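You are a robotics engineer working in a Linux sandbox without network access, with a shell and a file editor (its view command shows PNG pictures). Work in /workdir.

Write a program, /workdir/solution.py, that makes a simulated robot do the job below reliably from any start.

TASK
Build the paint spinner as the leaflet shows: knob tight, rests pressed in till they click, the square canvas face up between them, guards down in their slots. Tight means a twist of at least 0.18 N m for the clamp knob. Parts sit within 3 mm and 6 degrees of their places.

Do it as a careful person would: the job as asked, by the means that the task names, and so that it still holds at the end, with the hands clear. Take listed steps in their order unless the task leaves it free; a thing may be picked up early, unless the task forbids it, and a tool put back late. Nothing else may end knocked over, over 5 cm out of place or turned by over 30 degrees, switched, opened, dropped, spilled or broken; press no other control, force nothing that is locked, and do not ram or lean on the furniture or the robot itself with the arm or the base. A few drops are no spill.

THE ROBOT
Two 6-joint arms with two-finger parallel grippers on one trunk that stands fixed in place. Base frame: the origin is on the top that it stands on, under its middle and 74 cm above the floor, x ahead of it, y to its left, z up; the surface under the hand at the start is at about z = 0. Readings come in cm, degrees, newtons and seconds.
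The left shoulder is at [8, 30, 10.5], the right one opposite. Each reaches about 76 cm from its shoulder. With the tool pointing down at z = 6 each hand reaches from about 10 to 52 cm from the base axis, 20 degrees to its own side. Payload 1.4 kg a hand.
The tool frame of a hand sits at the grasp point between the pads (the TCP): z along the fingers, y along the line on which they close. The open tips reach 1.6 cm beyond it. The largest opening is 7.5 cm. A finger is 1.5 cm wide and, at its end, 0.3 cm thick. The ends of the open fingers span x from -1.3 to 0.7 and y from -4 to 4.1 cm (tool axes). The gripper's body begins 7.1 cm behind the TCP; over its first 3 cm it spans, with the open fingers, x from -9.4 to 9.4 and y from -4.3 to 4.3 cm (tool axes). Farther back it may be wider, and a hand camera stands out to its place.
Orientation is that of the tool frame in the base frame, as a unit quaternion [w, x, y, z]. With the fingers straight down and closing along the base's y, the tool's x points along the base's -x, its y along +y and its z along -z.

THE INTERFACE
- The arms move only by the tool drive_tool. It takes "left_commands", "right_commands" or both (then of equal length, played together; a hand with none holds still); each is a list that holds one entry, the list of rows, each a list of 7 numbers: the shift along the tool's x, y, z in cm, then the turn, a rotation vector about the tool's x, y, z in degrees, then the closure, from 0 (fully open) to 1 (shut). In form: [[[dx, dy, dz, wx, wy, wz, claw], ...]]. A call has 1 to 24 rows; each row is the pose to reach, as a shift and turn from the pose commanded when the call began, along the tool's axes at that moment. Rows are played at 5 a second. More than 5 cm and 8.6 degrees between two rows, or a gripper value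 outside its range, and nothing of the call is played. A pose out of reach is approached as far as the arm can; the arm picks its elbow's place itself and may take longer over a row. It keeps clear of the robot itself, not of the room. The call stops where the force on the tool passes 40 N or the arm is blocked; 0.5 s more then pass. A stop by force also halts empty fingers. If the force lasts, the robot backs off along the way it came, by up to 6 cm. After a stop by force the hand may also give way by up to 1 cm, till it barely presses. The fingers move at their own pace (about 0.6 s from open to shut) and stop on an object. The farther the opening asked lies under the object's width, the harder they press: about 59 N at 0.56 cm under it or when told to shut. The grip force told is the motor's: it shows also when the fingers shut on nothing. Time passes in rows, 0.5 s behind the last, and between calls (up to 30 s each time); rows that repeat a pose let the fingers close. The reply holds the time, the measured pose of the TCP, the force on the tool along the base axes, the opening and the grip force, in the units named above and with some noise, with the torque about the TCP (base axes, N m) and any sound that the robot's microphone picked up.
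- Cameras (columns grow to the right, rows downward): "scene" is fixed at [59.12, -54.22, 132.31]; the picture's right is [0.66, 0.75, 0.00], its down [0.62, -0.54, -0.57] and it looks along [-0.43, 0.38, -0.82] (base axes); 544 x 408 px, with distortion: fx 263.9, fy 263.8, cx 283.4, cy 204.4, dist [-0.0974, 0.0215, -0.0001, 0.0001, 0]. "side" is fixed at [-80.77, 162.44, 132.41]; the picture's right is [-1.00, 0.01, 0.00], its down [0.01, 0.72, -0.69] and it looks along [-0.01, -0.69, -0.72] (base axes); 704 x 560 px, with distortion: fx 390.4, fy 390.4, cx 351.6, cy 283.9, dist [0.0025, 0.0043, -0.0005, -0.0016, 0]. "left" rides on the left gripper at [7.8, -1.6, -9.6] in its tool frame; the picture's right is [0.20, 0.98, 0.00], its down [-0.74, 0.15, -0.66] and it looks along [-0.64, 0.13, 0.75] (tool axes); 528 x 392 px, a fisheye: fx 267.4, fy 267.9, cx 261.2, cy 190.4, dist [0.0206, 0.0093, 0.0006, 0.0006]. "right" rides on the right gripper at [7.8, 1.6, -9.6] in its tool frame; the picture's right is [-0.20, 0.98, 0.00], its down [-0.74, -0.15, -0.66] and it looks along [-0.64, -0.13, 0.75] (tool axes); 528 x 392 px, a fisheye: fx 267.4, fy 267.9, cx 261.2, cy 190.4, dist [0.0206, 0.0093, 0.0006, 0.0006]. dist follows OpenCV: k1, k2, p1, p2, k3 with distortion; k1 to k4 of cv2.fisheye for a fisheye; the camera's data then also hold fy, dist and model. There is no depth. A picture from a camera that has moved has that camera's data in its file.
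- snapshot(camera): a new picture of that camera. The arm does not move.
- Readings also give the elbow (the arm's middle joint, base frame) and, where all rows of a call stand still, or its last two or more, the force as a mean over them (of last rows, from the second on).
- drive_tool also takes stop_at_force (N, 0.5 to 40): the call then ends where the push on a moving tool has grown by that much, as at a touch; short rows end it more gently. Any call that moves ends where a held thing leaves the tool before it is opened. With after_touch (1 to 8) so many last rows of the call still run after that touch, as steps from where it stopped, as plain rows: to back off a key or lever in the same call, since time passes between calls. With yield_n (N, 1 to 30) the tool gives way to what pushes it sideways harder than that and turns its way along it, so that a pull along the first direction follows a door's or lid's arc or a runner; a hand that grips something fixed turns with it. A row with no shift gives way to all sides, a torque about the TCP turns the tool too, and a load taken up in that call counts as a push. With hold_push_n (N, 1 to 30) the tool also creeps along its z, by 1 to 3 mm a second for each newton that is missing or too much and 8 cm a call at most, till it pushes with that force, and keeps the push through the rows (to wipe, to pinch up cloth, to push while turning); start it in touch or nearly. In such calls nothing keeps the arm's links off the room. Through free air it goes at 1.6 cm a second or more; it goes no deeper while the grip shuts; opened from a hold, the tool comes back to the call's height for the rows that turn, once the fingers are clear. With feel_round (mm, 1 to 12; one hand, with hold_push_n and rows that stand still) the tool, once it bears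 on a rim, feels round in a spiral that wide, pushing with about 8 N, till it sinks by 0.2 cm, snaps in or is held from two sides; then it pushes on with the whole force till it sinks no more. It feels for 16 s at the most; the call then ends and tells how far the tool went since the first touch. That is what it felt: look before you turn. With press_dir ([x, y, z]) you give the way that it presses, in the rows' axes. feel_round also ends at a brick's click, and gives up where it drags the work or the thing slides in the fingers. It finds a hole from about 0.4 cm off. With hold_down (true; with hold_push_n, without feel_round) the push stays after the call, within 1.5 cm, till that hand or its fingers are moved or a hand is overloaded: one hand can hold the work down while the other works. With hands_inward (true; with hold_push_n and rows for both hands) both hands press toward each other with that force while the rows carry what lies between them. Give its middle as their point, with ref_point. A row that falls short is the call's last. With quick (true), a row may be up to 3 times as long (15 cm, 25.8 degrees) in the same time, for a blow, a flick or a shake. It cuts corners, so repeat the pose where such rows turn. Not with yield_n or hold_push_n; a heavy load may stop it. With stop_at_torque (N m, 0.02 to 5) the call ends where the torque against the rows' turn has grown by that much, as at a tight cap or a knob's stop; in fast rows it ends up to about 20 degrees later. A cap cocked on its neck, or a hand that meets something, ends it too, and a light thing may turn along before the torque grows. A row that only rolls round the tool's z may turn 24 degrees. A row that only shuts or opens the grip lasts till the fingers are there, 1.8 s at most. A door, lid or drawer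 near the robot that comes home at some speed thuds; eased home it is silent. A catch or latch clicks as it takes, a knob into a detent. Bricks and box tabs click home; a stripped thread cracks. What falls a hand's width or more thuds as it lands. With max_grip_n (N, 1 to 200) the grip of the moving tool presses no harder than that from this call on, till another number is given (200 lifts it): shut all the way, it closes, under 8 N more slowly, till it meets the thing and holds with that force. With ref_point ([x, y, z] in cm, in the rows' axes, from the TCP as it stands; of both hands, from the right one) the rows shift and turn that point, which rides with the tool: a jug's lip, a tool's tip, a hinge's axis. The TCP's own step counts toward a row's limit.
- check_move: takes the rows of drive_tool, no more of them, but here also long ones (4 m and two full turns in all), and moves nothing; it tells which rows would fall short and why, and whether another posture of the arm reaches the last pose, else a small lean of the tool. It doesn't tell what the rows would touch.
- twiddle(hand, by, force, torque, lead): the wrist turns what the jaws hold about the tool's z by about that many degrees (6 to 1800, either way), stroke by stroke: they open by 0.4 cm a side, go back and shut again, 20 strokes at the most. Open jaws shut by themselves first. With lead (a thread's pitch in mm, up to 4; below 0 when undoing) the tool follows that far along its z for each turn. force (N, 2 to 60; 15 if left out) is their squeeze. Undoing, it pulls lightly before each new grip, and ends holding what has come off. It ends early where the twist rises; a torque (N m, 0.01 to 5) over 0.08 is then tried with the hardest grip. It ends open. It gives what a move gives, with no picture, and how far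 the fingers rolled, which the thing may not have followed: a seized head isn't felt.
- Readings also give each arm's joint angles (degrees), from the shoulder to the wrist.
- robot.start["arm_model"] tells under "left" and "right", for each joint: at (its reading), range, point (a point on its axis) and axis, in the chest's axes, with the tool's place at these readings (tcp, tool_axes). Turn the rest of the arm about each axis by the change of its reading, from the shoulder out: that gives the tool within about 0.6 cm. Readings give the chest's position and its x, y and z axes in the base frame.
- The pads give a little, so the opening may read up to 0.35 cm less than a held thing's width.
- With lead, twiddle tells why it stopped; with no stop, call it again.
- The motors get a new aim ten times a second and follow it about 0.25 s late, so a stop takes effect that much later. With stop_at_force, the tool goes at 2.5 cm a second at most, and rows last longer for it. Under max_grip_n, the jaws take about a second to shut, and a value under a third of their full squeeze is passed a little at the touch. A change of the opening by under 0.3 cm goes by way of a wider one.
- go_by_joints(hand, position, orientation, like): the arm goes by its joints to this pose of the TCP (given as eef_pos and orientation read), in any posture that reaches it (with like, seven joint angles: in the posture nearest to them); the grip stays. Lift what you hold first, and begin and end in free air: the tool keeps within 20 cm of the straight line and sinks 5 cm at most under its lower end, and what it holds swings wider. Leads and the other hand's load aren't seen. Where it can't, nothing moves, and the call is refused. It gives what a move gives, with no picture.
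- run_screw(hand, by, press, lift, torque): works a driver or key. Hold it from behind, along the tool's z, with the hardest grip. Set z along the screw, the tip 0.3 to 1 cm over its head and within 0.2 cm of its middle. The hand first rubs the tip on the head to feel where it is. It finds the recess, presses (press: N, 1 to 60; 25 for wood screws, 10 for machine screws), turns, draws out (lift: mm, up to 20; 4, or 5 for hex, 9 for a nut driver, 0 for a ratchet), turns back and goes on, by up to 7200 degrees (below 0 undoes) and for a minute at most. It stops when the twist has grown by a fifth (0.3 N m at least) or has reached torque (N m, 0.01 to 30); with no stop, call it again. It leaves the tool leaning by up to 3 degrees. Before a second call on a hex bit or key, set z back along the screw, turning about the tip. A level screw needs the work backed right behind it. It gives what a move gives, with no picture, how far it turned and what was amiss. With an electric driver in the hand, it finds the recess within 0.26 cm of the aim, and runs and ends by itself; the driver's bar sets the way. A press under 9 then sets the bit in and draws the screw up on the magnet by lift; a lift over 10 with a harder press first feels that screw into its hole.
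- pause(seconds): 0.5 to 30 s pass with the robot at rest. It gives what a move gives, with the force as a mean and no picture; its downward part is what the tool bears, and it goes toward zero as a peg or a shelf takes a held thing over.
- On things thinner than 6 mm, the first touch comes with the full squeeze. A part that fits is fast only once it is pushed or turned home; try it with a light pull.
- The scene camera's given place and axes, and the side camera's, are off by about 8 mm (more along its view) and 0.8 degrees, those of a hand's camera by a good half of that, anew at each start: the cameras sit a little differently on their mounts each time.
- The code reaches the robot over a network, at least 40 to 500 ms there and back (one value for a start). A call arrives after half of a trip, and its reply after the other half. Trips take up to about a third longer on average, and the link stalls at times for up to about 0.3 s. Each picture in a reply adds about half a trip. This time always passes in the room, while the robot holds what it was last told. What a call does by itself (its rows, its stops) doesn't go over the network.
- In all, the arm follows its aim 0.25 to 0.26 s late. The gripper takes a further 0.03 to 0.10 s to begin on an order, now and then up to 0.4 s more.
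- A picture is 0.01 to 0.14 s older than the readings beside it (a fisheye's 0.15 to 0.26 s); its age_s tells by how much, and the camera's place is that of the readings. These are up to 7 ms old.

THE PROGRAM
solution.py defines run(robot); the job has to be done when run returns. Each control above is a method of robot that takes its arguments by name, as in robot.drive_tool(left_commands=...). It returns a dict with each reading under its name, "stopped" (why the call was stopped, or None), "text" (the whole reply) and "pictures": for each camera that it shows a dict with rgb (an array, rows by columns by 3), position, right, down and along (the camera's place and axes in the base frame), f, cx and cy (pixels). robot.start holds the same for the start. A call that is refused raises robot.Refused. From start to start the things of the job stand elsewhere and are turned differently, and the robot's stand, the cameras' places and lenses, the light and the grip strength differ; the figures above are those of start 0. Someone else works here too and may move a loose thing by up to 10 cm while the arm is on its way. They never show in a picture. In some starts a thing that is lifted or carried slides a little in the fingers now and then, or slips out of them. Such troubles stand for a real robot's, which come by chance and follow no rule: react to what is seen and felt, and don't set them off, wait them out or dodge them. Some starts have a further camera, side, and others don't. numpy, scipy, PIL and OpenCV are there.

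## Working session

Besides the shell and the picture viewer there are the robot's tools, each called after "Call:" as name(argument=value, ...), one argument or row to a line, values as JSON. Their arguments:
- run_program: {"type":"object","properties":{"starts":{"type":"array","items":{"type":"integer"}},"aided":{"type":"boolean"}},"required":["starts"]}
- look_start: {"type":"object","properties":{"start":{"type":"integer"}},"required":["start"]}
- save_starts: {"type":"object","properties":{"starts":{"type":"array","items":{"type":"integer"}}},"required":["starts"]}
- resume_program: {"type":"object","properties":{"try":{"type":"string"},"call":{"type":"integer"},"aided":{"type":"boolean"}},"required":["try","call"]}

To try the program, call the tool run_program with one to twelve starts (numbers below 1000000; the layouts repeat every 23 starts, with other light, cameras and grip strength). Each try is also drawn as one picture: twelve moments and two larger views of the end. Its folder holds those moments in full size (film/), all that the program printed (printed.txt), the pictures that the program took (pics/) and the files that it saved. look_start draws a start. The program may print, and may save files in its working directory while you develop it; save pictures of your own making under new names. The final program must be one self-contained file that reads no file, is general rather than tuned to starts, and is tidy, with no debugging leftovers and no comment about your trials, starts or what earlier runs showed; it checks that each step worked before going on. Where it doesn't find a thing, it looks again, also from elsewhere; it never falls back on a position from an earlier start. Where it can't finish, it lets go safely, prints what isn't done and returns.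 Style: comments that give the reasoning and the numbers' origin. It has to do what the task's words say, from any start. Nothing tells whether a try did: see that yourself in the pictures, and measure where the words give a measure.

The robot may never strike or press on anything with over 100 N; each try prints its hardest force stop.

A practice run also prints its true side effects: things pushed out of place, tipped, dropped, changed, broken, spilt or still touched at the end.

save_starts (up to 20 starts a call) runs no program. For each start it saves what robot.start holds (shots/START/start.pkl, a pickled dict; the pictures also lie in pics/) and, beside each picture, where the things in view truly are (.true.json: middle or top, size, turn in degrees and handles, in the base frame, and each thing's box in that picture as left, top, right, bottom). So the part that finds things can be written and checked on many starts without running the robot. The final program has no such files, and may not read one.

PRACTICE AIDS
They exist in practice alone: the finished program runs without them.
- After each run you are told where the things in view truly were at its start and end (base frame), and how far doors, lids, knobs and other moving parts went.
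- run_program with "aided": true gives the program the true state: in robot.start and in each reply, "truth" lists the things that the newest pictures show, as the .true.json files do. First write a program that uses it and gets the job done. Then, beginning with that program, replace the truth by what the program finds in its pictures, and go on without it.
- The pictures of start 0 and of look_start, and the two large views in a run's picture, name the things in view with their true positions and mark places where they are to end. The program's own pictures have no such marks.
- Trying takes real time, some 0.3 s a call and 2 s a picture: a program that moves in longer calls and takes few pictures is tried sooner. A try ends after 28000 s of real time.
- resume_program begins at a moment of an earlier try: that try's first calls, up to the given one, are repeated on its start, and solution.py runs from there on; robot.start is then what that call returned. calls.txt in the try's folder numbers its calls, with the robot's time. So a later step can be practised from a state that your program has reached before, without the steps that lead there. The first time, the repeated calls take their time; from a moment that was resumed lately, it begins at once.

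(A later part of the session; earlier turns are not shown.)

```bash
cd /workdir; cat dev/src/60_hands.py | head -420
```

```text
# ---------------------------------------------------------------- handling

# The last 2.8 cm of a finger's gripping face, as points (x, z) of the tool frame.
PAD = grid(np.arange(-3, 0.56, 0.05), np.arange(-1.2, 1.61, 0.05))
PAD = PAD[PAD[:, 0] > -0.72 - 0.89 * (1.4 - PAD[:, 1]).clip(0)]
# How far the fingers reach down a part's sides: to 1.5 mm and more above its underside.
BITE = {BEARING: 0.66, SPACER: 1.1, HUB: 1.9, BLACK_ARM: 0.95, ORANGE_ARM: 0.95, KNOB: 1.4, REST: 1.25, GUARD: 2.6}
# From how far the hand comes in, and goes out, along its fingers.
APPROACH = {CANVAS: 4.6, GUARD: 4.0}
# Room for a part that slides out along the fingers while it is carried.
SLIDE = 2.0
# The height of the point that meets the pin or the hole first.
MOUTH = {ORANGE_ARM: 0.6, REST: -0.9}


def symmetries(kind):
    return turn(2, np.arange(0, 360, 15 if kind.is_round else 360 / kind.turns))


def side_grasps(kind, leans=range(-84, 91, 6), is_makeshift=False):
    """Tool poses that grip a part across its y axis, and what speaks against each. The tool may
    lean about that axis, since the wrist's stop rules out an upright tool far from the shoulder."""
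    options, (_, width, top), bite = [], kind.size, BITE[kind]
    # An arm is held beside its notch, where the other arm is to lie, best with the notch in view.
    places = {0: 0} if kind.is_round else {3: 0, 4.5: 0.4, 6.2: 1, 7.5: 2, -3.4: 1.5, -5.5: 2, -7.4: 3}
    if kind is GUARD:
        places = {x: (x / 7) ** 2 for x in np.arange(-9.6, 9.7, 1.6)}
    elif is_makeshift and kind.pins:
        width, top, bite = 2 * kind.pins[-1][0], kind.pins[-1][2], 1.1
    elif is_makeshift:
        places, bite = {8.3: 0, -8.3: 0}, 0.7
    # The less the tool leans, the more steeply its camera looks on a rest, and the better it tells its place.
    best_lean, leeway = {REST: (-6, 22), GUARD: (6, 45)}.get(kind, (6, 22))
    for lean in leans:
        tool = hand_down(0, lean)
        pad = PAD @ tool[:3, [0, 2]].T
        low = pad[:, 2].min()
        offset = [-pad[pad[:, 2] < low + bite, 0].mean(), 0, top - bite - low]
        if kind.is_round and not (is_makeshift or -36 <= lean <= 48):
            offset = kind.middle - place(tool, [-0.15, 0, 1.6 - 0.22 * kind.size[0]])
        options += [(shift([x, 0, 0]) @ shift(offset) @ tool, cost + ((lean - best_lean) / leeway) ** 2)
                    for x, cost in places.items()]
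    tools, costs = map(np.array, zip(*options))
    return width, tools, tools, tools, costs


def face_grasps(kind):
    around, side = grid(range(0, 360, 15), [-90, 90]).T
    tools = shift(kind.middle) @ turn(2, around) @ turn(0, side) @ shift([0.15, 0, -1.1])
    return kind.size[2], tools, tools, tools, np.zeros(len(tools))


def all_grasps(thing, is_makeshift):
    """The width gripped, the tool's poses before the grip, in it and after it, and the costs. A makeshift grasp will
    do to move a part aside: an arm by its very end, hub or rest by the pin on top, a disc on its rim by both faces."""
    kind = thing.kind
    if kind is CANVAS:
        return canvas_grasps()
    if is_makeshift and kind.is_round and not kind.pins:
        return face_grasps(kind)
    return side_grasps(kind, range(-180, 180, 10) if tilt(thing.pose) > 60 else range(-84, 91, 6), is_makeshift)


def canvas_grasps():
    """The canvas is wider than the hand opens, so it is gripped by its thickness, beside the middle
    of an edge, where a rest will be. Near the bench the hand has to dip; the canvas then tips by as
    much when the fingers shut. Where it has to dip over the rests too, the far edge is set down first."""
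    options = []
    for side, (along, slant), roll, dip, last_dip in itertools.product(
            (-1, 1), [(4, -15), (4, 0), (4.2, 15), (4.6, 30), (5.1, 45)], (-90, 90), range(4, 25, 4), (0, 2.5, 5, 8)):
        at = upright([-5.1, side * along, 0.9], -side * slant)
        taking, holding, leaving = (at @ hand_down(0, 90 - d) @ turn(2, roll) @ shift([0.6, 0, -0.3]) for d in (dip, 0, last_dip))
        options.append((taking, holding, leaving, (dip / 12) ** 2 + (last_dip / 4) ** 2))
    return CANVAS.size[2], *map(np.array, zip(*options))


class Seat:
    """Where a part may end: `places` in the frame of the bench under its `carrier` (a built-in thing, or else
    the base), what speaks against each, and the `depth` that it slides down from where it first meets it."""

    def __init__(self, bench, carrier, places, depth, costs=0.0, is_final=True):
        self.bench, self.carrier, self.places, self.depth = bench, carrier, places.reshape(-1, 4, 4), depth
        self.costs, self.is_final = np.zeros(len(self.places)) + costs, is_final

    @property
    def frame(self):
        return flattened(self.carrier.pose) if self.carrier else self.bench.base


class Hold:
    """How a part is to be taken and where to, and then how it sits in the hand. `taking`, `holding` and
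    `leaving` are the tool's poses relative to the part before the grip, in it and after it."""

    def __init__(self, arm, thing, source, grasp, opening, way_out, seat, spot, cost):
        self.arm, self.thing, self.kind, self.source = arm, thing, thing.kind, source
        self.width, self.taking, self.holding, self.leaving = grasp
        self.opening, self.way_out, self.seat, self.spot, self.cost = opening, way_out, seat, spot, cost
        self.mouth, self.misses = MOUTH.get(self.kind, 0) * UP, -1
        self.square_up(self.taking)

    def square_up(self, tool):
        """Takes the tool's pose relative to the part. The pads centre the part and square it between them,
        so only its shift and turn along them count."""
        self.in_tool = inverse(self.holding @ twist(untwist(inverse(self.taking) @ tool) * [1, 0, 1, 0, 1, 0]))
        self.in_camera = inverse(self.arm.mount()) @ self.in_tool

    @property
    def pose(self):
        return self.arm.tool() @ self.in_tool

    @property
    def solid(self):
        return Solid(self.pose @ shift(self.kind.middle), self.kind.size / 2 + 0.1)

    @property
    def goal(self):
        """The part's pose when the fingers are to open. If it is tipped, its lowest edge is on the seat."""
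        tipped = self.leaving @ inverse(self.holding)
        return self.seat.frame @ self.spot @ shift(np.abs(tipped[2, :2] * self.kind.size[:2]).max() / 2 * UP - tipped[2, 3] * UP) @ tipped

    @property
    def height(self):
        return place(self.pose, self.mouth)[2] - place(self.goal, self.mouth)[2]

    def tool_at(self, height):
        return shift(height * UP) @ self.goal @ inverse(self.in_tool)


class Hands(Bench):
    """Takes parts up, carries them and brings them over their places."""

    def strain(self, arm, tools, opening, ignore=()):
        """What speaks against each series of tool poses: joints near their stops, things near the
        hand. At a series' first pose the fingertips may just touch the ground."""
        q = arm.joints_for(tools)
        room = np.minimum(room_in_joints(q), np.nan_to_num(q[..., 2] - STRAIGHT)).min(-1)
        costs, good = np.full(room.shape, np.inf), np.flatnonzero(room > 2)
        for first in range(0, len(good), 200):
            some = good[first:first + 200]
            gaps = arm.clearance(q.reshape(room.size, -1, 6)[some], opening, NO_LOAD, ["clutter", *ignore],
                                 None if arm.other.is_busy else arm.other.parked)
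            at_first, later = gaps[:, 0], gaps[:, 1:].min(1)
            costs.flat[some] = np.where(np.minimum(at_first + 0.15, later) > 0.05,
                                        3 * ramp(later, 0.7, 0) ** 2 + 4 * ramp(at_first, 0.05, -0.1), np.inf)
        return costs + 2 * ramp(room, 9, 2) ** 2 + (np.nan_to_num(q[..., 0, 4:] / [80, 200]) ** 2).sum(-1)

    def gap_at(self, points, thing, *ignore):
        """How far points are from all but one thing."""
        return np.min([solid.distance(points) for name, solid in self.solids.items()
                       if not name.startswith((thing.name, "clutter", *ignore))], 0)

    def way_out(self, thing):
        """The shift that frees a part: straight up, or aslant from under an overhang or from beside a shoulder."""
        if thing.kind is GUARD:
            return ((POST_TOP - 0.3 if thing.is_built_in else 4.5) + SLIDE) * UP
        balls, lift = thing.kind.balls(), 3.0
        ways = np.array([UP] + [hand_down(0, 180 - slant, yaw)[:3, 2] for slant, yaw in grid([30, 55], range(0, 360, 30))])
        points = place(thing.pose, balls[:, :3]) + ways[:, None, None] * lift * np.array([0.55, 0.8, 1])[:, None, None]
        gaps = (self.gap_at(points, thing, "stand") - balls[:, 3]).min((1, 2))
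        from_feet = cdist((thing.middle + lift * ways) * [1, 1, 0], [arm.foot for arm in self.arms]).min(1)
        gaps = np.minimum(gaps, 0.35 + (from_feet - 10) / 10)
        return lift * ways[0 if gaps[0] > 0.35 else gaps.argmax()]

    def plan_hold(self, thing, seat, arms=None, is_makeshift=False):
        """The best way to take a thing so that the same hand can lower it into its seat, or None."""
        kind, best, back = thing.kind, None, shift(-APPROACH.get(thing.kind, 3.0) / 2 * UP)
        width, taking, holding, leaving, costs = all_grasps(thing, is_makeshift)
        sources, way_out = thing.pose @ symmetries(kind), self.way_out(thing)
        if kind.reversible and tilt(thing.pose) > 60:
            sources = np.vstack([sources, kind.turned_over(sources)])
        for arm in arms or (self.right, self.left):
            at = seat.frame @ seat.places[:, None] @ leaving
            series = [at, shift(0.6 * UP) @ at, at @ back @ back, shift((seat.depth + 2.5) * UP) @ at]
            placing = self.strain(arm, np.stack(series, 2), width + 1, [thing.name]) + seat.costs[:, None]
            # The right hand does the work where it can, so that the left one is free to watch.
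            later = placing.min(0) + (costs if seat.is_final else 0.15 * costs.clip(max=12)) + (arm is self.left and kind is not GUARD)
            usable = np.flatnonzero(later < min(later.min() + 9, best.cost if best else np.inf))
            for spare, cost in ((2.2, 0), (1.1, 0.6), (0.6, 2)) if len(usable) else ():
                if best and best.cost < later.min() + cost:
                    break
                at = sources[:, None] @ taking[usable]
                series = [at, shift(0.6 * UP * (kind is not CANVAS)) @ at, at @ back, at @ back @ back]
                total = self.strain(arm, np.stack(series, 2), width + spare) + later[usable] + cost
                for tool in thing.bad_grasps:
                    total += 2.5 * ramp(norm((at - tool)[..., :3, :3]).max(-1), 0.7, 0.2)
                top, eyes = place(thing.pose, 2 * kind.middle), (at @ arm.mount())[..., :3, 3]
                total += 2 * np.any([solid.hides(top, eyes) for solid in self.screens(thing.name)], 0)
                good = np.isfinite(total)
                # A finger's side may brush a neighbour, but its tip must not come down on one.
                tips = place(at[good], grid([-0.7, 0.55], np.array([-1, 1]) * (width + spare + 0.7) / 2, [1.5]))
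                total[good] += 12 * ramp(self.gap_at(tips + 0.6 * UP, thing).min(-1), 0.65, 0.1) ** 2
                lifted = shift(np.outer([0, 0.2, 0.6, 1], way_out)) @ at[good][:, None]
                total[good] += 0.5 * self.strain(arm, lifted, width - 0.3, [thing.name])
                i, j = np.unravel_index(total.argmin(), total.shape)
                if total[i, j] < (best.cost if best else np.inf):
                    k = usable[j]
                    best = Hold(arm, thing, sources[i], (width, taking[k], holding[k], leaving[k]), width + spare, way_out,
                                seat, seat.places[placing[:, k].argmin()], total[i, j])
        return best

    def sight_loose(self, hold, reach):
        """Where the part lies as this hand's camera sees it, which cancels the errors of the hand's pose.
        One that is hidden, as a bearing's face is when seen edge on, is taken to lie where it was last seen."""
        kind, view, screens = close_up(hold.kind), hold.arm.look(), self.screens(hold.thing.name)
        traced = trace(kind, hold.source, view, 1, screens)
        is_edge_on = kind is BEARING and abs(unit(place(inverse(hold.source), view.eye) - kind.middle)[2]) < 0.3
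        if traced is None or traced[-1] < 0.25 * kind.is_round or is_edge_on:
            return
        slant = 0.02 if tilt(hold.source) < 5 else 2
        spread = [0.5, 0.5, 0.15 if slant < 1 else 0.5, slant + (kind is GUARD_FACE), slant, 0.01 if kind.is_round else 3]
        starts = around(hold.source, reach)
        if kind is GUARD_FACE:
            # The camera looks along a guard, so it cannot tell where that is lengthwise.
            starts, spread[0] = hold.source @ shift(np.outer([0, -reach, reach], [0, 1, 0])), 0.12
        elif kind.turns == 2:
            # An arm that has been shifted lengthwise would still half fit its old place.
            starts = np.vstack([starts, along(hold.source, 1.5, 6)])
        pose, score = best_of(kind, starts, [view], spread, screens, 0.62 if kind is GUARD_FACE else 0.8)
        # One picture tells little of the distance, so the part is slid along the line of sight to its known height.
        sight = place(pose, kind.middle) - view.eye
        if slant > 1:
            pose = shift(sight * (place(hold.source, kind.middle) - view.eye - sight)[2] / sight[2]) @ pose
        note('sight', kind.name, score, pose[:3, 3] - hold.source[:3, 3])
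        if score > {HUB_BODY: 0.36, ORANGE_ARM: 0.5}.get(kind, 0.28) and norm((pose - hold.source)[:3, 3]) < 2:
            hold.source = pose
        elif not (kind is GUARD_FACE and hold.thing.bad_grasps):
            # A guard that has just been found again in the same place is merely hard to see from here.
            raise Lost(f"the {kind.name} is no longer where it was")

    def reach_for(self, hold):
        """Brings the fingers round a part, steering by the hand's own camera."""
        arm, kind = hold.arm, hold.kind
        tool = hold.source @ hold.taking
        arm.travel(arm.joints_for(tool @ shift(-APPROACH.get(kind, 3.0) * UP)), hold.opening, 3, [arm.joints_for(tool)])
        self.sight_loose(hold, 0.5)
        for _ in range(3):
            tool = hold.source @ hold.taking
            if arm.straight(tool, 0.7, 3, stop_at_force=22):
                raise Trouble(f"the fingers meet something beside the {kind.name}")
            arm.settle(tool, UP)
            self.sight_loose(hold, 0.25)
            miss = place(inverse(hold.source) @ arm.tool(), UP) - place(hold.taking, UP)
            if norm(miss * [0.4 if kind is GUARD else 1, 1, 1]) < 0.25:
                break

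    def drag(self, hold):
        """Presses the corner of the shut fingertips on a part and draws it along."""
        arm = hold.arm
        for way in (0 * UP, hold.way_out):
            arm.straight(shift(way) @ arm.tool(arm.aim), 0.4, 2, hold_push_n=4, press_dir=arm.down)
            note('drag', sense(arm), arm.tool()[:3, 3], [t['centre'] for t in REC.last_truth if t['name'] == TN[hold.kind.name]])
        self.put(hold.thing, shift(hold.way_out) @ hold.source)
        arm.retreat(0, 3)

    def take(self, hold):
        arm, kind = hold.arm, hold.kind
        found = inverse(hold.source) @ arm.tool()
        if kind is CANVAS:
            arm.straight(shift(-8 * hold.taking[2, 2] * UP) @ arm.tool(arm.aim), 0.4, 2, 0, max_grip_n=10)
        if abs(arm.grip(0, 50) - hold.width + 0.1) > 0.4:
            raise Lost(f"the fingers shut to {arm.width} cm on the {kind.name}")
        hold.square_up(found)
        note('gripped', arm.width, untwist(inverse(hold.taking) @ found))
        self.put(hold.thing, None)
        hold.thing.is_built_in = False
        balls = kind.balls()
        arm.load = np.c_[place(hold.in_tool, balls[:, :3]), balls[:, 3]]
        if kind is GUARD:
            arm.load[1::2, 2] += SLIDE
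        arm.straight(shift(hold.way_out) @ arm.tool(arm.aim), 0.8, 1)
        self.check_grip(hold)

    @staticmethod
    def check_grip(hold):
        if abs(hold.arm.width - hold.width + 0.1) > min(0.4, hold.width / 2):
            raise Lost(f"the {hold.kind.name} has slipped from the fingers")

    def look_at_base(self, arm, screens=()):
        """A picture from this hand and one from the other, taken anew if they show that the base has moved."""
        for _ in range(2):
            base = self.base
            views = [self.anchored(each.look(), screens) for each in (arm, arm.other)]
            if self.base is base:
                break
        return views

    def anchored(self, view, screens=()):
        """Sets a picture's camera pose right by the marks on the tray or, where they are hidden, by the posts.
        For the guards the cameras look from outside the base, and then its rim helps, above all with its turn."""
        sighting = sight_base(view, self.base)
        if not sighting:
            guess = guess_base(view)
            sighting = guess is not None and sight_base(view, flattened(guess), (1, 0.5), 7)
        if sighting:
            seen, doubt = view.pose @ sighting.seen, 0.04
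            if sighting.marks >= 7 and norm(place(seen - self.base, MARK_POINTS)[:, :2]).max() > 0.9:
                self.move_base(seen)
        else:
            kind = RIM if self.built(CANVAS) else POSTS
            screens = [*screens, *self.screens(("post", "rim")), view.arm.other]
            shown = (trace(kind, self.base, view, 1, screens) or [0])[-1]
            tells_turn = kind is RIM and shown > 0.25
            seen, score = best_of(kind, around(self.base, 0.8), [view], [0.25, 0.25, 0.15, 0.2, 0.2, 1.5 if tells_turn else 0.4],
                                  screens, 0.55 if shown > 0.3 else -1)
            note('anchor posts', view.arm.hand, shown, score)
            if shown < 0.08 or score < 0.5:
                view.doubt = 0.22
                return view
            if tells_turn:
                self.track_base(view.eye, seen)
            doubt = 0.08
        note('anchor', view.arm.hand, sighting.marks if sighting else 0, untwist(inverse(self.base) @ seen)[[0, 1, 2, 5]])
        view.pose, view.doubt = self.base @ inverse(seen) @ view.pose, doubt
        return view

    def post_watcher(self, hold, anew=False):
        """Puts the free hand where its camera sees the held part past the other hand, and from another side
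        than that does or, `anew`, than it did itself. It should see the tray's marks or the posts as well."""
        arm, is_guard = hold.arm.other, hold.kind is GUARD
        points = place(shift(-UP) @ hold.pose, grid([-10.8, 10.8], [0], [-2, 0.5, 4, 8, 12]) if is_guard
                       else self.rng.permutation(hold.kind.balls())[:16, :3])
        middle, screens = points.mean(0), self.screens() + [hold.arm]
        q, cameras = self.camera_postures(arm, middle, 24, 50, width=1.1 if is_guard else 0.45)
        q, cameras = np.vstack([arm.q, q]), np.vstack([[arm.tool() @ arm.mount()], cameras])
        sights = cameras[:, :3, 3] - middle
        merit = (2 * self.would_show(arm, cameras, points, screens).mean(1) - norm(sights) / 40
                 - np.abs(q - arm.q).max(1) / 600 - 2 * ramp(hold.arm.gap_to(*arm.balls(q)), 8, 3))
        sights = unit(sights)
        if is_guard:
            posts = place(hold.goal, grid([-13, -9.9, 9.9, 13], [-1.8, 1.8], [3, 6.4]))
            merit += (1.5 * ramp(np.abs(sights @ hold.goal[:3, 1]), 0.1, 0.45)
                      + 2 * self.would_show(arm, cameras, posts, screens).mean(1))
        else:
            marks = place(self.base, MARK_POINTS)
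            sharp = ramp(self.sharpness(self.narrow_view[arm], cameras, marks), 2.5, 5)
            merit += (norm(np.cross(sights, unit((hold.arm.tool() @ hold.arm.mount())[:3, 3] - middle))) - 0.7 * sights[:, 2] ** 2
                      + 1.2 * (sharp * self.would_show(arm, cameras, marks, screens)).mean(1))
        merit[0] += 0.35
        merit -= anew * ramp(sights @ sights[0], 0.8, 1)
        for best in np.argsort(-merit)[:2]:
            with contextlib.suppress(OutOfReach):
                return best and arm.travel(q[best], 0.5, 3)

    def fit_built(self, thing, pose, views, screens, reach=0.45, may_tip=True):
        """Fits a built-in part that may have shifted or turned a little from `pose`."""
        kind = close_up(thing.kind)
        screens = [*screens, *self.screens(kind.name), *(self.solids[other.name] for other in self.built(KNOB, REST)
                                                         if other is not thing)]
        spread = [0.25, 0.25, *([0.2, 1, 1] if may_tip else [0.04, 0.3, 0.3]), 0.01 if kind.is_round else 5]
        pose, score = best_of(kind, around(pose, reach), views, spread, screens, 0.55 if reach else -1)
        if kind is BEARING:
            # One that has missed the pin's top by a little hangs on it at about 25 degrees.
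            cocked = thing.pose @ shift(0.7 * UP) @ turn(2, np.arange(0, 360, 45)) @ turn(1, 25) @ shift(-kind.middle)
            return best_of(kind, [pose, *cocked], views, [0.25, 0.25, 0.2, 6, 6, 0.01], screens, 0.8)
        return pose, score

    def sight_held(self, hold, views):
        """Measures how the part sits in the hand; views[0] is that hand's own. Returns whether it was made out."""
        kind, start = close_up(hold.kind), views[0].pose @ hold.in_camera
        screens, across = self.screens() + [hold.arm], np.abs(hold.in_tool[1, :3])
        starts, spread = [start], np.r_[0.25 - 0.12 * across, 1 + 3 * across] * [1, 1, 1, 1, 1, 0.01 if kind.is_round else 1]
        # A large part may have slid out along the fingers, or swung about the pads, and still be held.
        if kind is GUARD_FACE:
            # Its own hand sees a guard edge on, so across its plane the pads tell more than the pictures.
            starts, spread = [seek_guard(start, views[1], screens)], [0.4, 0.35 * views[0].doubt, 0.4, 0.12, 2, 0.12]
        elif not kind.is_round:
            slides, swings = grid(np.arange(0, SLIDE if kind is CANVAS else 0.1, 0.6), [0, -7, 7]).T
            starts = start @ inverse(hold.in_tool) @ shift(np.outer(slides, UP)) @ turn(1, swings) @ hold.in_tool
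        if kind is CANVAS:
            starts = [*starts, best_of(kind, starts, views[1:], 3 * spread, screens, 0.7, (12, 8, 5, 3))[0]]
        pose, score = start, 0
        if starts[0] is not None:
            pose, score = best_of(kind, starts, views, spread, screens, 0.72 if kind is CANVAS else 0.62, (8, 5, 3, 2, 1.5))
        note('held', kind.name, score, untwist(inverse(start) @ pose), rel(self, pose), '' if score else 'UNSEEN', tell(hold.kind))
        hold.in_camera = inverse(views[0].pose) @ pose
        if kind is GUARD_FACE:
            hold.square_up(inverse(hold.arm.mount() @ hold.in_camera))
        hold.in_tool = inverse(hold.arm.tool()) @ pose
        return score > 0.25

    def bring(self, hold, height):
        """Moves the held part through free air till its mouth is exactly over its place."""
        hold.arm.straight(hold.tool_at(height), 0.7, 3)
        hold.arm.settle(hold.tool_at(height), place(hold.in_tool, hold.mouth))

    def slide(self, hold, height, step=0.4, **options):
        """Takes the held part straight down or up."""
        arm = hold.arm
        tool = arm.tool(arm.aim)
        way = place(hold.goal, hold.mouth) + height * UP - place(tool @ hold.in_tool, hold.mouth)
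        stopped = arm.straight(shift(way) @ tool, step, 2, **options)
        note('slide', height, rel(self, hold.pose), sense(arm), tell(hold.kind))
        return stopped

    def move_cross(self, move):
        """Notes that the cross has moved, with all that is on it."""
        for thing in self.built(BLACK_ARM, ORANGE_ARM, KNOB, REST, CANVAS):
            self.put(thing, move @ thing.pose)

    def spin(self, angle):
        axis = shift(self.built(ORANGE_ARM)[0].pose[:3, 3])
        self.move_cross(axis @ turn(2, angle) @ inverse(axis))

    def sight_cross(self, views, screens=()):
        """Follows the cross, which spins at a touch. The arm laid last shows best. The one under it
        lies square to it but for 2 degrees of play."""
        arms = self.built(ORANGE_ARM, BLACK_ARM) * (not self.built(CANVAS))
        for upper in arms[:1]:
            best, best_score = upper.pose, 0.3
            for angle in sorted(range(-88, 89, 8), key=abs):
                pose, score = self.fit_built(upper, upper.pose @ turn(2, angle), views, screens, 0 if angle else 0.45, False)
                if score - abs(angle) / 450 > best_score and norm((pose - self.base)[:2, 3]) < 0.9:
                    best, best_score = pose, score
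                if best_score > 0.7 or self.left.is_busy or self.right.is_busy:
                    break
            note('cross', best_score, rel(self, best), tell(upper.kind))
            self.move_cross(flattened(best) @ inverse(flattened(upper.pose)))
        for lower in arms[1:]:
            square = min(arms[0].pose @ turn(2, [90, 270]), key=lambda pose: np.abs(pose - lower.pose).sum())
```

```bash
cd /workdir; sed -n 420,531p dev/src/60_hands.py
```

```text
            square = min(arms[0].pose @ turn(2, [90, 270]), key=lambda pose: np.abs(pose - lower.pose).sum())
            pose, score = self.fit_built(lower, square, views, screens, 0, False)
            off = untwist(inverse(square) @ pose)
            note('lower', score, rel(self, pose), tell(lower.kind))
            is_likely = score > 0.3 and norm(off[:2]) < 0.4 and abs(off[5]) < 3.5
            self.put(lower, shift(ARM_Z * UP) @ flattened(pose if is_likely else square))
        for rest in self.built(REST):
            self.put(rest, min(self.holes(), key=lambda hole: norm(hole[2][:3, 3] - rest.middle))[2])

    def holes(self):
        """The four places for rests: the arm, the turn to its end, and the pose there with x pointing outward."""
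        return [(thing, end, flattened(thing.pose) @ turn(2, end) @ shift([HOLE_AT, 0, KNOB_Z]))
                for thing in self.built(ORANGE_ARM, BLACK_ARM) for end in (0, 180)]

    def carry(self, hold):
        """Carries the part over its place and posts the other hand to watch."""
        arm = hold.arm
        # A guard, which may have slid, is kept up to 1 cm higher where the wrist allows it.
        q = arm.joints_for(hold.tool_at(hold.seat.depth + 2.5 + np.c_[[0, 0.5, 1]] * (hold.kind is GUARD)))
        arm.travel(q[arm.clearance(q, ignore=["other arm"]).argmax()], None, 2, [arm.joints_for(hold.tool_at(0))])
        self.check_grip(hold)
        if hold.seat.is_final and not arm.other.is_busy:
            self.post_watcher(hold)

    def aim(self, hold):
        """Measures where the held part is, and the cross if it goes there. A hand that holds the cross
        sees little, so the other then goes by its own picture alone, which shows both."""
        is_alone = hold.arm.other.is_busy
        views = [hold.arm.look()] if is_alone else self.look_at_base(hold.arm, [hold.solid])
        is_seen = self.sight_held(hold, views)
        if hold.seat.carrier and (is_alone or hold.height > hold.seat.depth + 1.3):
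            self.sight_cross(views, [hold.arm, hold.solid])
        return is_seen or is_alone

    def hover(self, hold, gap=0.3):
        """Brings the part to `gap` over where it first meets its seat, measuring twice on the way. After
        two misses the measure is likely to be off again, so the part is aimed 2.5 mm to one side after another."""
        hold.misses += 1
        for height in (1.8 * gap, gap):
            if not self.aim(hold):
                self.post_watcher(hold, True)
                self.aim(hold)
            hold.in_tool = hold.in_tool @ shift(place(turn(2, 120 * hold.misses), [0.25 * (hold.misses > 1), 0, 0]))
            self.bring(hold, hold.seat.depth + height)

    def feel(self, hold, width=4):
        """Has a part that bears on a rim feel round for its way in. Returns whether it sank."""
        arm, before = hold.arm, hold.height
        arm.send(np.array([arm.command] * 2), hold_push_n=7, feel_round=width, press_dir=arm.down)
        if not hold.kind.is_round:
            # An arm is held off its middle, so the hand also sinks if it only swings between the pads.
            self.aim(hold)
        note('felt', hold.height - before, sense(arm), tell(hold.kind))
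        return hold.height < before - 0.3

    def dab(self, hold):
        """Works the orange arm into the black one's notch, which it may ride on, 6 mm too high. Under a push the
        black one would only turn along, so the orange one is lifted, turned and shifted a little, and set down again."""
        if hold.kind is not ORANGE_ARM or hold.height > 0.95:
            return False
        arm, axis = hold.arm, shift(hold.goal[:3, 3])
        for number, angle in enumerate((-1.3, 1.3, 0, -2.6, 2.6, -0.7, 0.7, 0)):
            move = shift(place(turn(2, 135 * number), [0.12, 0, 0])) @ axis @ turn(2, angle) @ inverse(axis)
            arm.straight(move @ hold.tool_at(1.1), 0.4, 1)
            arm.straight(move @ hold.tool_at(-0.15), 0.4, 2, stop_at_force=8)
            note('dab', angle, rel(self, hold.pose), sense(arm), tell(ORANGE_ARM, BLACK_ARM))
            if hold.height < 0.3:
                return True
        return False

    def insert(self, hold):
        """Lowers the part into its seat. It first goes 5.5 mm in, which makes about 8 N if it bears on the rim
        instead. Arm and fingers give by more than their readings tell, so cameras and force judge which it is."""
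        depth = hold.seat.depth
        for _ in range(5):
            self.hover(hold)
            self.slide(hold, depth - 0.55)
            self.aim(hold)
            is_free = hold.height < depth - 0.3 and hold.arm.force[2] < 4.5
            for _ in range(3):
                if not (is_free or self.dab(hold) or self.feel(hold) or hold.height < 0.25):
                    break
                self.slide(hold, -0.35, stop_at_force=12)
                if hold.height < 0.25:
                    return hold.arm.ease()
                is_free = False
            # If it stuck only farther down, the aim was good.
            hold.misses -= hold.height < depth - 0.8
            self.slide(hold, depth + 2, 0.7)
            hold.arm.accept_position()
        raise Trouble(f"the {hold.kind.name} does not go into its place")

    def set_down(self, hold):
        self.slide(hold, -0.25, 0.6, stop_at_force=10)
        hold.arm.ease()

    def let_go(self, hold):
        arm, kind = hold.arm, hold.kind
        arm.grip(hold.width + 1.2)
        arm.load = NO_LOAD
        self.put(hold.thing, hold.seat.frame @ hold.spot)
        arm.retreat(APPROACH.get(kind, 3.0))

    def put_back(self, hold):
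        """Returns a part that is in the hand to where it was taken from."""
        hold.seat = Seat(self, None, inverse(self.base) @ hold.source, hold.way_out[2] - 2.5, is_final=False)
        hold.spot, hold.leaving = hold.seat.places[0], hold.taking
        hold.arm.travel(hold.arm.joints_for(hold.tool_at(hold.way_out[2])), None, 2)
        self.bring(hold, hold.way_out[2] - 1)
        self.set_down(hold)
        self.let_go(hold)
```

```bash
cd /workdir; sed -n 1,330p dev/src/70_build.py
```

```text
# ---------------------------------------------------------------- building

class Builder(Hands):
    """The leaflet's steps."""

    def steps(self):
        bearing, spacer = BEARING.size[2], SPACER.size[2]
        on_pin = [("lower bearing", BEARING, SEAT_Z), ("spacer", SPACER, SEAT_Z + bearing),
                  ("upper bearing", BEARING, SEAT_Z + bearing + spacer), ("hub", HUB, HUB_Z)]
        return ([(name, functools.partial(self.plan_round, kind, z, PIN_TOP), self.insert) for name, kind, z in on_pin]
                + [("black arm", self.plan_black_arm, self.insert), ("orange arm", self.plan_orange_arm, self.insert),
                   # The knob slips 6 mm over the stud before its thread takes.
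                   ("knob", functools.partial(self.plan_round, KNOB, STUD_TOP - 0.6, STUD_TOP), self.screw_on)]
                + [(f"rest {n}", self.plan_rest, self.press_in) for n in (1, 2, 3, 4)]
                + [("canvas", self.plan_canvas, self.lay_canvas)]
                + [(f"guard {n}", self.plan_guard, self.slot_in) for n in (1, 2, 3, 4)])

    def install(self, plan, finish):
        """One step: takes a part, puts it in and looks whether it sits right. After a mishap it begins anew."""
        troubles, before = ["it does not stay in its place"], len(self.built(*KINDS))
        for _ in range(12):
            hold = None
            try:
                hold = plan()
                note('==', hold.thing.name, hold.arm.hand, hold.cost, hold.taking[:3, 2], hold.taking[:3, 3], hold.opening, hold.seat and rel(self, hold.goal))
                self.reach_for(hold)
                if not (hold.seat and hold.seat.is_final):
                    # The pictures at hand would go on showing the part where it was.
                    self.views = []
                if not hold.seat:
                    self.drag(hold)
                    continue
                self.take(hold)
                self.carry(hold)
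                (finish if hold.seat.is_final else self.set_down)(hold)
                self.let_go(hold)
                self.free_helper()
                if hold.seat.is_final:
                    self.confirm(hold)
            except MISHAPS as trouble:
                note('TROUBLE', repr(trouble), '' if isinstance(trouble, Trouble) else _tb.format_exc())
                with contextlib.suppress(*MISHAPS):
                    self.recover(hold, trouble)
                troubles.append(str(trouble))
                if not hold and troubles.count(str(trouble)) > 3:
                    break
            if len(self.built(*KINDS)) > before:
                return
        raise Trouble(troubles[-1])

    def recover(self, hold, trouble):
        """Empties the hands, draws them back, and looks at what has become of the part."""
        self.free_helper()
        if not hold:
            return
        arm, is_lost = hold.arm, isinstance(trouble, Lost)
        if len(arm.load) and not is_lost:
            try:
                self.put_back(hold)
            except Trouble:
                is_lost = True
                with contextlib.suppress(Trouble):
                    self.check_grip(hold)
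                    arm.straight(shift(-hold.pose[2, 3] * UP) @ arm.tool(arm.aim), 0.5, 1, stop_at_force=8)
        arm.load, last_held = NO_LOAD, arm.tool()[:3, 3]
        # A part may slip from a good grasp too, so that counts only half against it.
        hold.thing.bad_grasps += [hold.source @ hold.taking] * (1 if is_lost else 2)
        hold.thing.is_sure &= isinstance(trouble, OutOfReach)
        with contextlib.suppress(Trouble):
            arm.grip(min(hold.opening, arm.width + 1))
            arm.retreat(APPROACH.get(hold.kind, 3.0) + 0.5)
            arm.retreat(0, max(5, hold.kind.size[2]))
        if is_lost:
            self.look_for(hold, last_held)

    def look_for(self, hold, last_seen):
        """Finds a lost part again. Till then it may stand anywhere, so the hands go no lower than its top or than they are."""
        lowest = min((centres[:, 2] - radii)[14:].min() for centres, radii in (arm.balls(arm.q) for arm in self.arms))
        self.solids["unseen"] = Solid.spanning([14, -200, 0], [200, 200, np.clip(lowest, 1, hold.kind.size[2] + TRAY_Z)])
        self.solids["old place"] = Solid(hold.thing.pose @ shift(hold.kind.middle), hold.kind.size / 2)
        self.put(hold.thing, None)
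        try:
            self.look_again(np.array([hold.source[:3, 3], last_seen]))
        finally:
            del self.solids["unseen"], self.solids["old place"]
        for thing in self.loose(hold.kind):
            if norm((thing.pose - hold.source)[:3, 3]) < 1:
                thing.bad_grasps = hold.thing.bad_grasps

    def confirm(self, hold):
        """A part counts as built in when the cameras find it in its place. If they don't at once, they look
        from elsewhere, and at last all round."""
        thing = hold.thing
        thing.is_built_in = True
        views = self.look_at_base(hold.arm)
        for least in (0.45, 0.35, 0.25):
            self.sight_cross(views, self.arms)
            home = thing.pose
            pose, score = self.fit_built(thing, home, views, self.arms)
            note('confirm', thing.name, score, rel(self, pose), tell(thing.kind))
            # The smaller a part, the less its outline tells of its tilt. A canvas caught on a pin slants by 3 degrees or more.
            is_level = tilt(pose) < (2.7 if thing.kind is CANVAS else 3 + 25 / thing.kind.size.max())
            # Little of the spacer shows, whereas one arm may pass for the other.
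            enough = {SPACER: least - 0.15, BLACK_ARM: 0.55, ORANGE_ARM: 0.55}.get(thing.kind, least)
            if score > enough and norm((pose - home)[:3, 3]) < 0.7 and is_level:
                return
            if least > 0.3:
                views = [self.anchored(view) for view in self.look_closely(thing, 2)]
        if score > 0.55:
            # It is plainly seen to sit wrong, so it is to be taken anew from there.
            thing.is_built_in, thing.is_sure = False, True
            return self.put(thing, pose)
        self.look_for(hold, thing.middle)
        for found in self.loose(thing.kind):
            found.is_built_in = norm(found.middle - thing.middle) < 0.6

    def plan_way(self, thing, seat, may_go_direct=True):
        """A hold that brings a thing into its seat or, where there is none, one that makes way for that."""
        plans = {"direct": lambda: may_go_direct and self.plan_hold(thing, seat), "drag": lambda: self.plan_drag(thing),
                 "move": lambda: self.plan_move(thing, seat.frame @ seat.places[seat.costs.argmin()])}
        fair = (6 if thing.kind.is_round else 12) + 3 * sum(way != "direct" for way in thing.tried)
        fair_move = fair + tilt(thing.pose) / 10
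        # How near to itself the robot goes is known to half a cm. Asking for too much only makes it stop short,
        # and then that way is tried with more caution.
        for caution, way, bearable in ((0.3, "direct", fair), (-0.1, "direct", fair), (0.3, "move", fair_move),
                                       (-0.1, "move", fair_move), (0.3, "drag", 9), (-0.2, "drag", 12),
                                       (-0.5, "direct", 99), (-0.5, "move", 99), (-0.5, "drag", 99)):
            self.left.caution = self.right.caution = caution + 0.5 * thing.tried.count(way)
            hold = plans[way]()
            if hold and hold.cost < bearable:
                thing.is_sure = way == "direct"
                thing.tried.append(way)
                return hold
        # It may lie otherwise than was thought, or another of its kind may lie better.
        thing.is_sure, thing.score, thing.tried = False, 0, []
        raise Trouble(f"no hand can take the {thing.kind.name}")

    def room_for(self, thing, poses):
        """How far a thing would be from all others at each of these poses."""
        balls = thing.kind.balls()
        return (self.gap_at(place(poses, balls[:, :3]), thing, "bench", "tray") - balls[:, 3]).min(-1)

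    def plan_move(self, thing, like):
        """A hold that lays a thing on a free spot where it can be taken anew: an arm before the robot and turned
        `like` a given pose, a round part in the tray. The bench stops the hand from turning a part that lies on its
        side by more than 70 degrees, but let go at a slant of up to 30 it rights itself. Or else it is left lying,
        with its top toward the robot."""
        if thing.kind.is_round:
            slants = [slant for slant in (-110, -90, -30, -20, 0, 20, 30, 90, 110) if abs(slant) < tilt(thing.pose) + 12]
            spots = np.vstack([place(self.base, grid([-5, 5], [-5, 5], [TRAY_Z])), grid([22], [-12, -4, 4, 12], [0])])
            spot, yaw, slant = grid(range(len(spots)), range(0, 360, 30), slants).astype(int).T
            places = thing.kind.resting(spots[spot], yaw, slant)
            costs = np.abs(slant) / 18 + 1.5 * places[:, 0, 2] * (np.abs(slant) > 45) + (spot > 3)
        else:
            x, y, yaw = grid([17, 21, 25], range(-24, 13, 6), range(0, 360, 30)).T
            places = upright(np.c_[x, y, 0 * x], yaw)
            costs = np.abs(wrap(yaw - heading(like[:3, 0]), 180)) / 20
        gaps = self.room_for(thing, places)
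        seat = Seat(self, None, inverse(self.base) @ places[gaps > 1.4], 1, (costs + 3 * ramp(gaps, 4, 1.4))[gaps > 1.4], False)
        if len(seat.places):
            usual, makeshift = self.plan_hold(thing, seat), self.plan_hold(thing, seat, is_makeshift=True)
            return makeshift if not usual or makeshift and makeshift.cost + 2 < usual.cost else usual

    def plan_drag(self, thing):
        """A hold without a seat, for a part that the fingers cannot get round: it is to be drawn 6 cm away from its
        neighbours and the robot's feet. One that lies on its side would roll, unless that is along its axis."""
        kind, draw, feet = thing.kind, self.rng.uniform, [arm.foot for arm in self.arms]
        if tilt(thing.pose) > 55:
            above = thing.middle + np.outer(np.arange(0, 5, 0.05), UP)
            tip = above[self.solids[thing.name].distance(above) < 0.4][-1]
        elif kind.pins:
            return None
        else:
            bores = place(thing.pose, grid([0] if kind.is_round else [-HOLE_AT, HOLE_AT], [0], kind.size[2:]))
            tip = bores[cdist(bores, feet).min(1).argmax()] + 0.3 * UP
        ways = place(turn(2, np.arange(0, 360, 15)), [6, 0, 0])
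        gaps = self.room_for(thing, shift(ways * np.linspace(0.2, 1, 5)[:, None, None]) @ thing.pose)
        way = ways[(gaps.clip(max=2.5).mean(0) + 2 * gaps.min(0).clip(max=0.5) + cdist(tip + ways, feet).min(1).clip(max=14)
                    + 0.4 * np.abs(ways @ thing.pose[:3, 2])).argmax()]
        # Flat tips slide off. With the hand leant, their front corner is lowest and hooks into the part's bore.
        yaws = draw(-180, 180, 3000)
        tools = shift(tip) @ hand_down(yaws, draw(12, 60, 3000), yaws + draw(-50, 50, 3000)) @ shift([-0.45, 0, -1.55])
        series = np.stack([tools, tools @ shift(-3 * UP), *(shift(step) @ tools for step in (way / 4, way / 2, way, way + 3 * UP))], 1)
        costs = np.array([self.strain(arm, series, 0.1, [thing.name]) + 16 * (1 + tools[:, 2, :3] @ unit(np.array([1, 0, 2])))
                          for arm in self.arms])
        i, j = np.unravel_index(costs.argmin(), costs.shape)
        return Hold(self.arms[i], thing, thing.pose, [0] + [inverse(thing.pose) @ tools[j]] * 3, 0.1, way, None, None, costs[i, j])

    # Bearings, spacer, hub and arms

    def plan_round(self, kind, z, top):
        return self.plan_way(self.find(kind), Seat(self, None, shift(z * UP) @ symmetries(kind), top - z))

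    def plan_black_arm(self):
        """It may lie at any turn, so one is chosen at which the orange arm is easy to lay across it."""
        black, orange = self.find(BLACK_ARM), self.find(ORANGE_ARM)
        places = upright(ARM_Z * UP, np.arange(0, 360, 15))
        holds = [self.plan_hold(orange, Seat(self, None, spot @ turn(2, [90, 270]), 2)) for spot in places[:12]]
        costs = [hold.cost if hold else 8 for hold in holds]
        return self.plan_way(black, Seat(self, None, places, STUD_TOP - ARM_Z, costs * 2))

    def plan_orange_arm(self):
        seat = Seat(self, self.built(BLACK_ARM)[0], upright(ARM_Z * UP, [90, 270]), STUD_TOP - ARM_Z - MOUTH[ORANGE_ARM])
        return self.plan_way(self.find(ORANGE_ARM), seat)

    # The knob

    @staticmethod
    def can_turn_knob(arm, q):
        is_free = room_in_joints(q) > 3
        if is_free.any():
            is_free[is_free] = arm.clearance(q[is_free], 4.4, NO_LOAD, ("hub", "black", "orange", "knob", "other arm")) > 0.7
        return is_free

    def knob_stroke(self, arm, knob, holdings):
        """The longest clockwise turn of the knob that the arm can make with any of these grips, as tool poses."""
        tools = knob @ turn(2, np.arange(355, -180, -5))[None] @ holdings[:, None]
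        q = arm.joints_for(tools)
        is_free = self.can_turn_knob(arm, q)
        strokes = [(i, first, min(first + 34, run.stop)) for i, row in enumerate(is_free)
                   for (run,) in ndimage.find_objects(ndimage.label(row)[0]) for first in range(run.start, run.stop)]
        i, first, last = max(strokes, key=lambda s: s[2] - s[1] - np.ptp(q[s[0], s[1]:s[2], :5], axis=0).sum() / 40
                             - np.abs(q[s[0], s[1]:s[2], 5]).max() / 40)
        return tools[i, first:last]

    def block_cross(self, arm, sweep):
        """The hub spins freely, so the free hand's shut fingers go down between two arms of the cross.
        It leans far out, to stay clear of the other arm in all the postures of `sweep`."""
        draw, count = self.rng.uniform, 4000
        around = draw(-180, 180, count)
        tips = place(self.base @ turn(2, around), [7, 0, ARM_Z + 0.45])
        inward = heading(self.base[:3, 3] - tips)
        tools = shift(tips) @ hand_down(draw(-180, 180, count), draw(30, 75, count), inward + draw(-50, 50, count)) @ shift(-0.7 * UP)
        series = np.stack([tools, tools @ shift(-2 * UP), tools @ shift(-5 * UP)], 1)
        q = arm.joints_for(series)
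        good = np.flatnonzero(room_in_joints(q).min(1) > 3)[:400]
        gaps = arm.clearance(q[good], 0.1, ignore=["other arm"]).min(1)
        good, gaps = good[gaps > 0.6], gaps[gaps > 0.6]
        if not len(good):
            raise Trouble("the free hand cannot reach the cross")
        own, own_radii = arm.balls(q[good][:, ::2], 0.1)
        apart = np.min([arm.other.gap_to(own, own_radii, posture) for posture in sweep], (0, 2))
        best = (np.minimum(gaps, 1.5) + np.minimum(apart, 3) - np.abs(q[good, 0] - arm.q).max(1) / 300).argmax()
        note('block', len(good), gaps[best], apart[best], q[good[best], 0])
        arm.travel(q[good[best], 2], 0.1, 2)
        arm.is_busy = True
        arm.straight(tools[good[best]], 1.2, 2)
        arm.settle(tools[good[best]], UP)

    def free_helper(self):
        """The hand that has kept the cross still lets go of it."""
        for arm in self.arms:
            if arm.is_busy:
                arm.is_busy = False
                if arm.width > 1:
                    arm.ease()
                    arm.grip(4.2)
                arm.retreat(4.5)

    def screw_on(self, hold):
        """Runs the knob down its 6.4 turns, stroke by stroke, and then twists it tight. Until it clamps the arms,
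        only the friction of a 12 N push (8 mm too deep) keeps the hub from turning along."""
        self.insert(hold)
        arm, knob = hold.arm, upright(hold.pose[:3, 3])
        first = knob @ turn(2, -np.arange(0, 170, 5)) @ inverse(knob) @ arm.tool(arm.aim)
        first = first[:max(2, np.minimum.accumulate(self.can_turn_knob(arm, arm.joints_for(first))).sum())]
        stroke = self.knob_stroke(arm, knob, side_grasps(KNOB, range(-12, 37, 6))[1])
        note('stroke', len(first), len(stroke), stroke[0][:3, 2], arm.joints_for(stroke[[0, -1]]))
        sweep = arm.joints_for(np.vstack([first[::3], stroke[::3], stroke[-1:]]))
        self.block_cross(arm.other, sweep)
        arm.load, turned, overdue, is_down = NO_LOAD, 0, 3200, False
        while turned < 7000:
            if turned > overdue and not arm.reply["stopped"]:
                # The cross must have got past the other hand.
                overdue += 900
                self.free_helper()
                self.sight_cross(self.look_at_base(arm), self.arms)
                self.block_cross(arm.other, sweep)
            tools = shift(-min(PITCH * turned / 360, 0.8) * UP) @ (stroke if turned else first)
            if turned:
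                self.regrip_knob(arm, tools)
            rows = arm.joints_for(shift(-0.8 * UP) @ tools)
            turned += 5 * (len(tools) - 1)
            if is_down:
                # Friction puts the torque reading out by 0.1 N m, and part of the twist is lost under
                # the knob, so it is taken to 0.4 N m for the 0.18 that are asked.
                for row in rows[1:]:
                    arm.follow([row], 1, 0)
                    note(' twist', sense(arm), tell(KNOB, BLACK_ARM, HUB))
                    if abs(arm.torque[2]) > 0.4:
                        return arm.ease()
                is_down = abs(arm.torque[2]) > 0.15
            else:
                # Near the end the strokes are slower, so that the stop does not come too late.
                stride = 3 if turned < 1900 else 2
                is_down = arm.follow(np.vstack([rows[1::stride], rows[-1]]), 0, 0, stop_at_torque=0.15, quick=True)
            note(' turned', turned, arm.tool()[2, 3], sense(arm), tell(KNOB, BLACK_ARM, HUB))
        raise Trouble("the knob does not come tight")

    def regrip_knob(self, arm, tools):
        """Takes the push off, opens, rolls back along a stroke and shuts again."""
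        if arm.reply["stopped"]:
            arm.grip(4.4)
            arm.retreat(2.5)
        else:
            arm.follow([arm.joints_for(shift(0.8 * UP) @ arm.tool(arm.aim))] * 3, 0, [0, 0, 4.4])
        back = arm.joints_for(tools[::-1])
        back = back[np.abs(back[:, 5] - arm.aim[5]).argmin():]
        rows = np.vstack([back[1::3], back[-1], back[-1], back[-1]])
        arm.follow(rows, 0, np.r_[np.full(len(rows) - 1, 4.4), 0], quick=True, max_grip_n=30)

    def turn_cross(self, angle):
        """Turns the finished cross by its knob."""
        if not angle:
            return
        holdings = (symmetries(KNOB)[:, None] @ side_grasps(KNOB, range(-12, 37, 6))[1]).reshape(-1, 1, 4, 4)
        arc = turn(2, np.linspace(0, angle, int(abs(angle) / 7) + 3))
        back, orange = shift(-3 * UP), self.built(ORANGE_ARM)[0]

        def knob():
            return upright([*orange.pose[:2, 3], KNOB_Z])

        costs = []
        for arm in self.arms:
            start, end = knob() @ holdings, knob() @ arc[-1] @ holdings
            costs.append(self.strain(arm, np.hstack([start, start @ back]), 4.8)
                         + self.strain(arm, np.hstack([knob() @ arc[::4] @ holdings, end, end @ back]), 4.8,
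                                       ("black", "orange", "rest")))
        i, j = np.unravel_index(np.argmin(costs), np.shape(costs))
```

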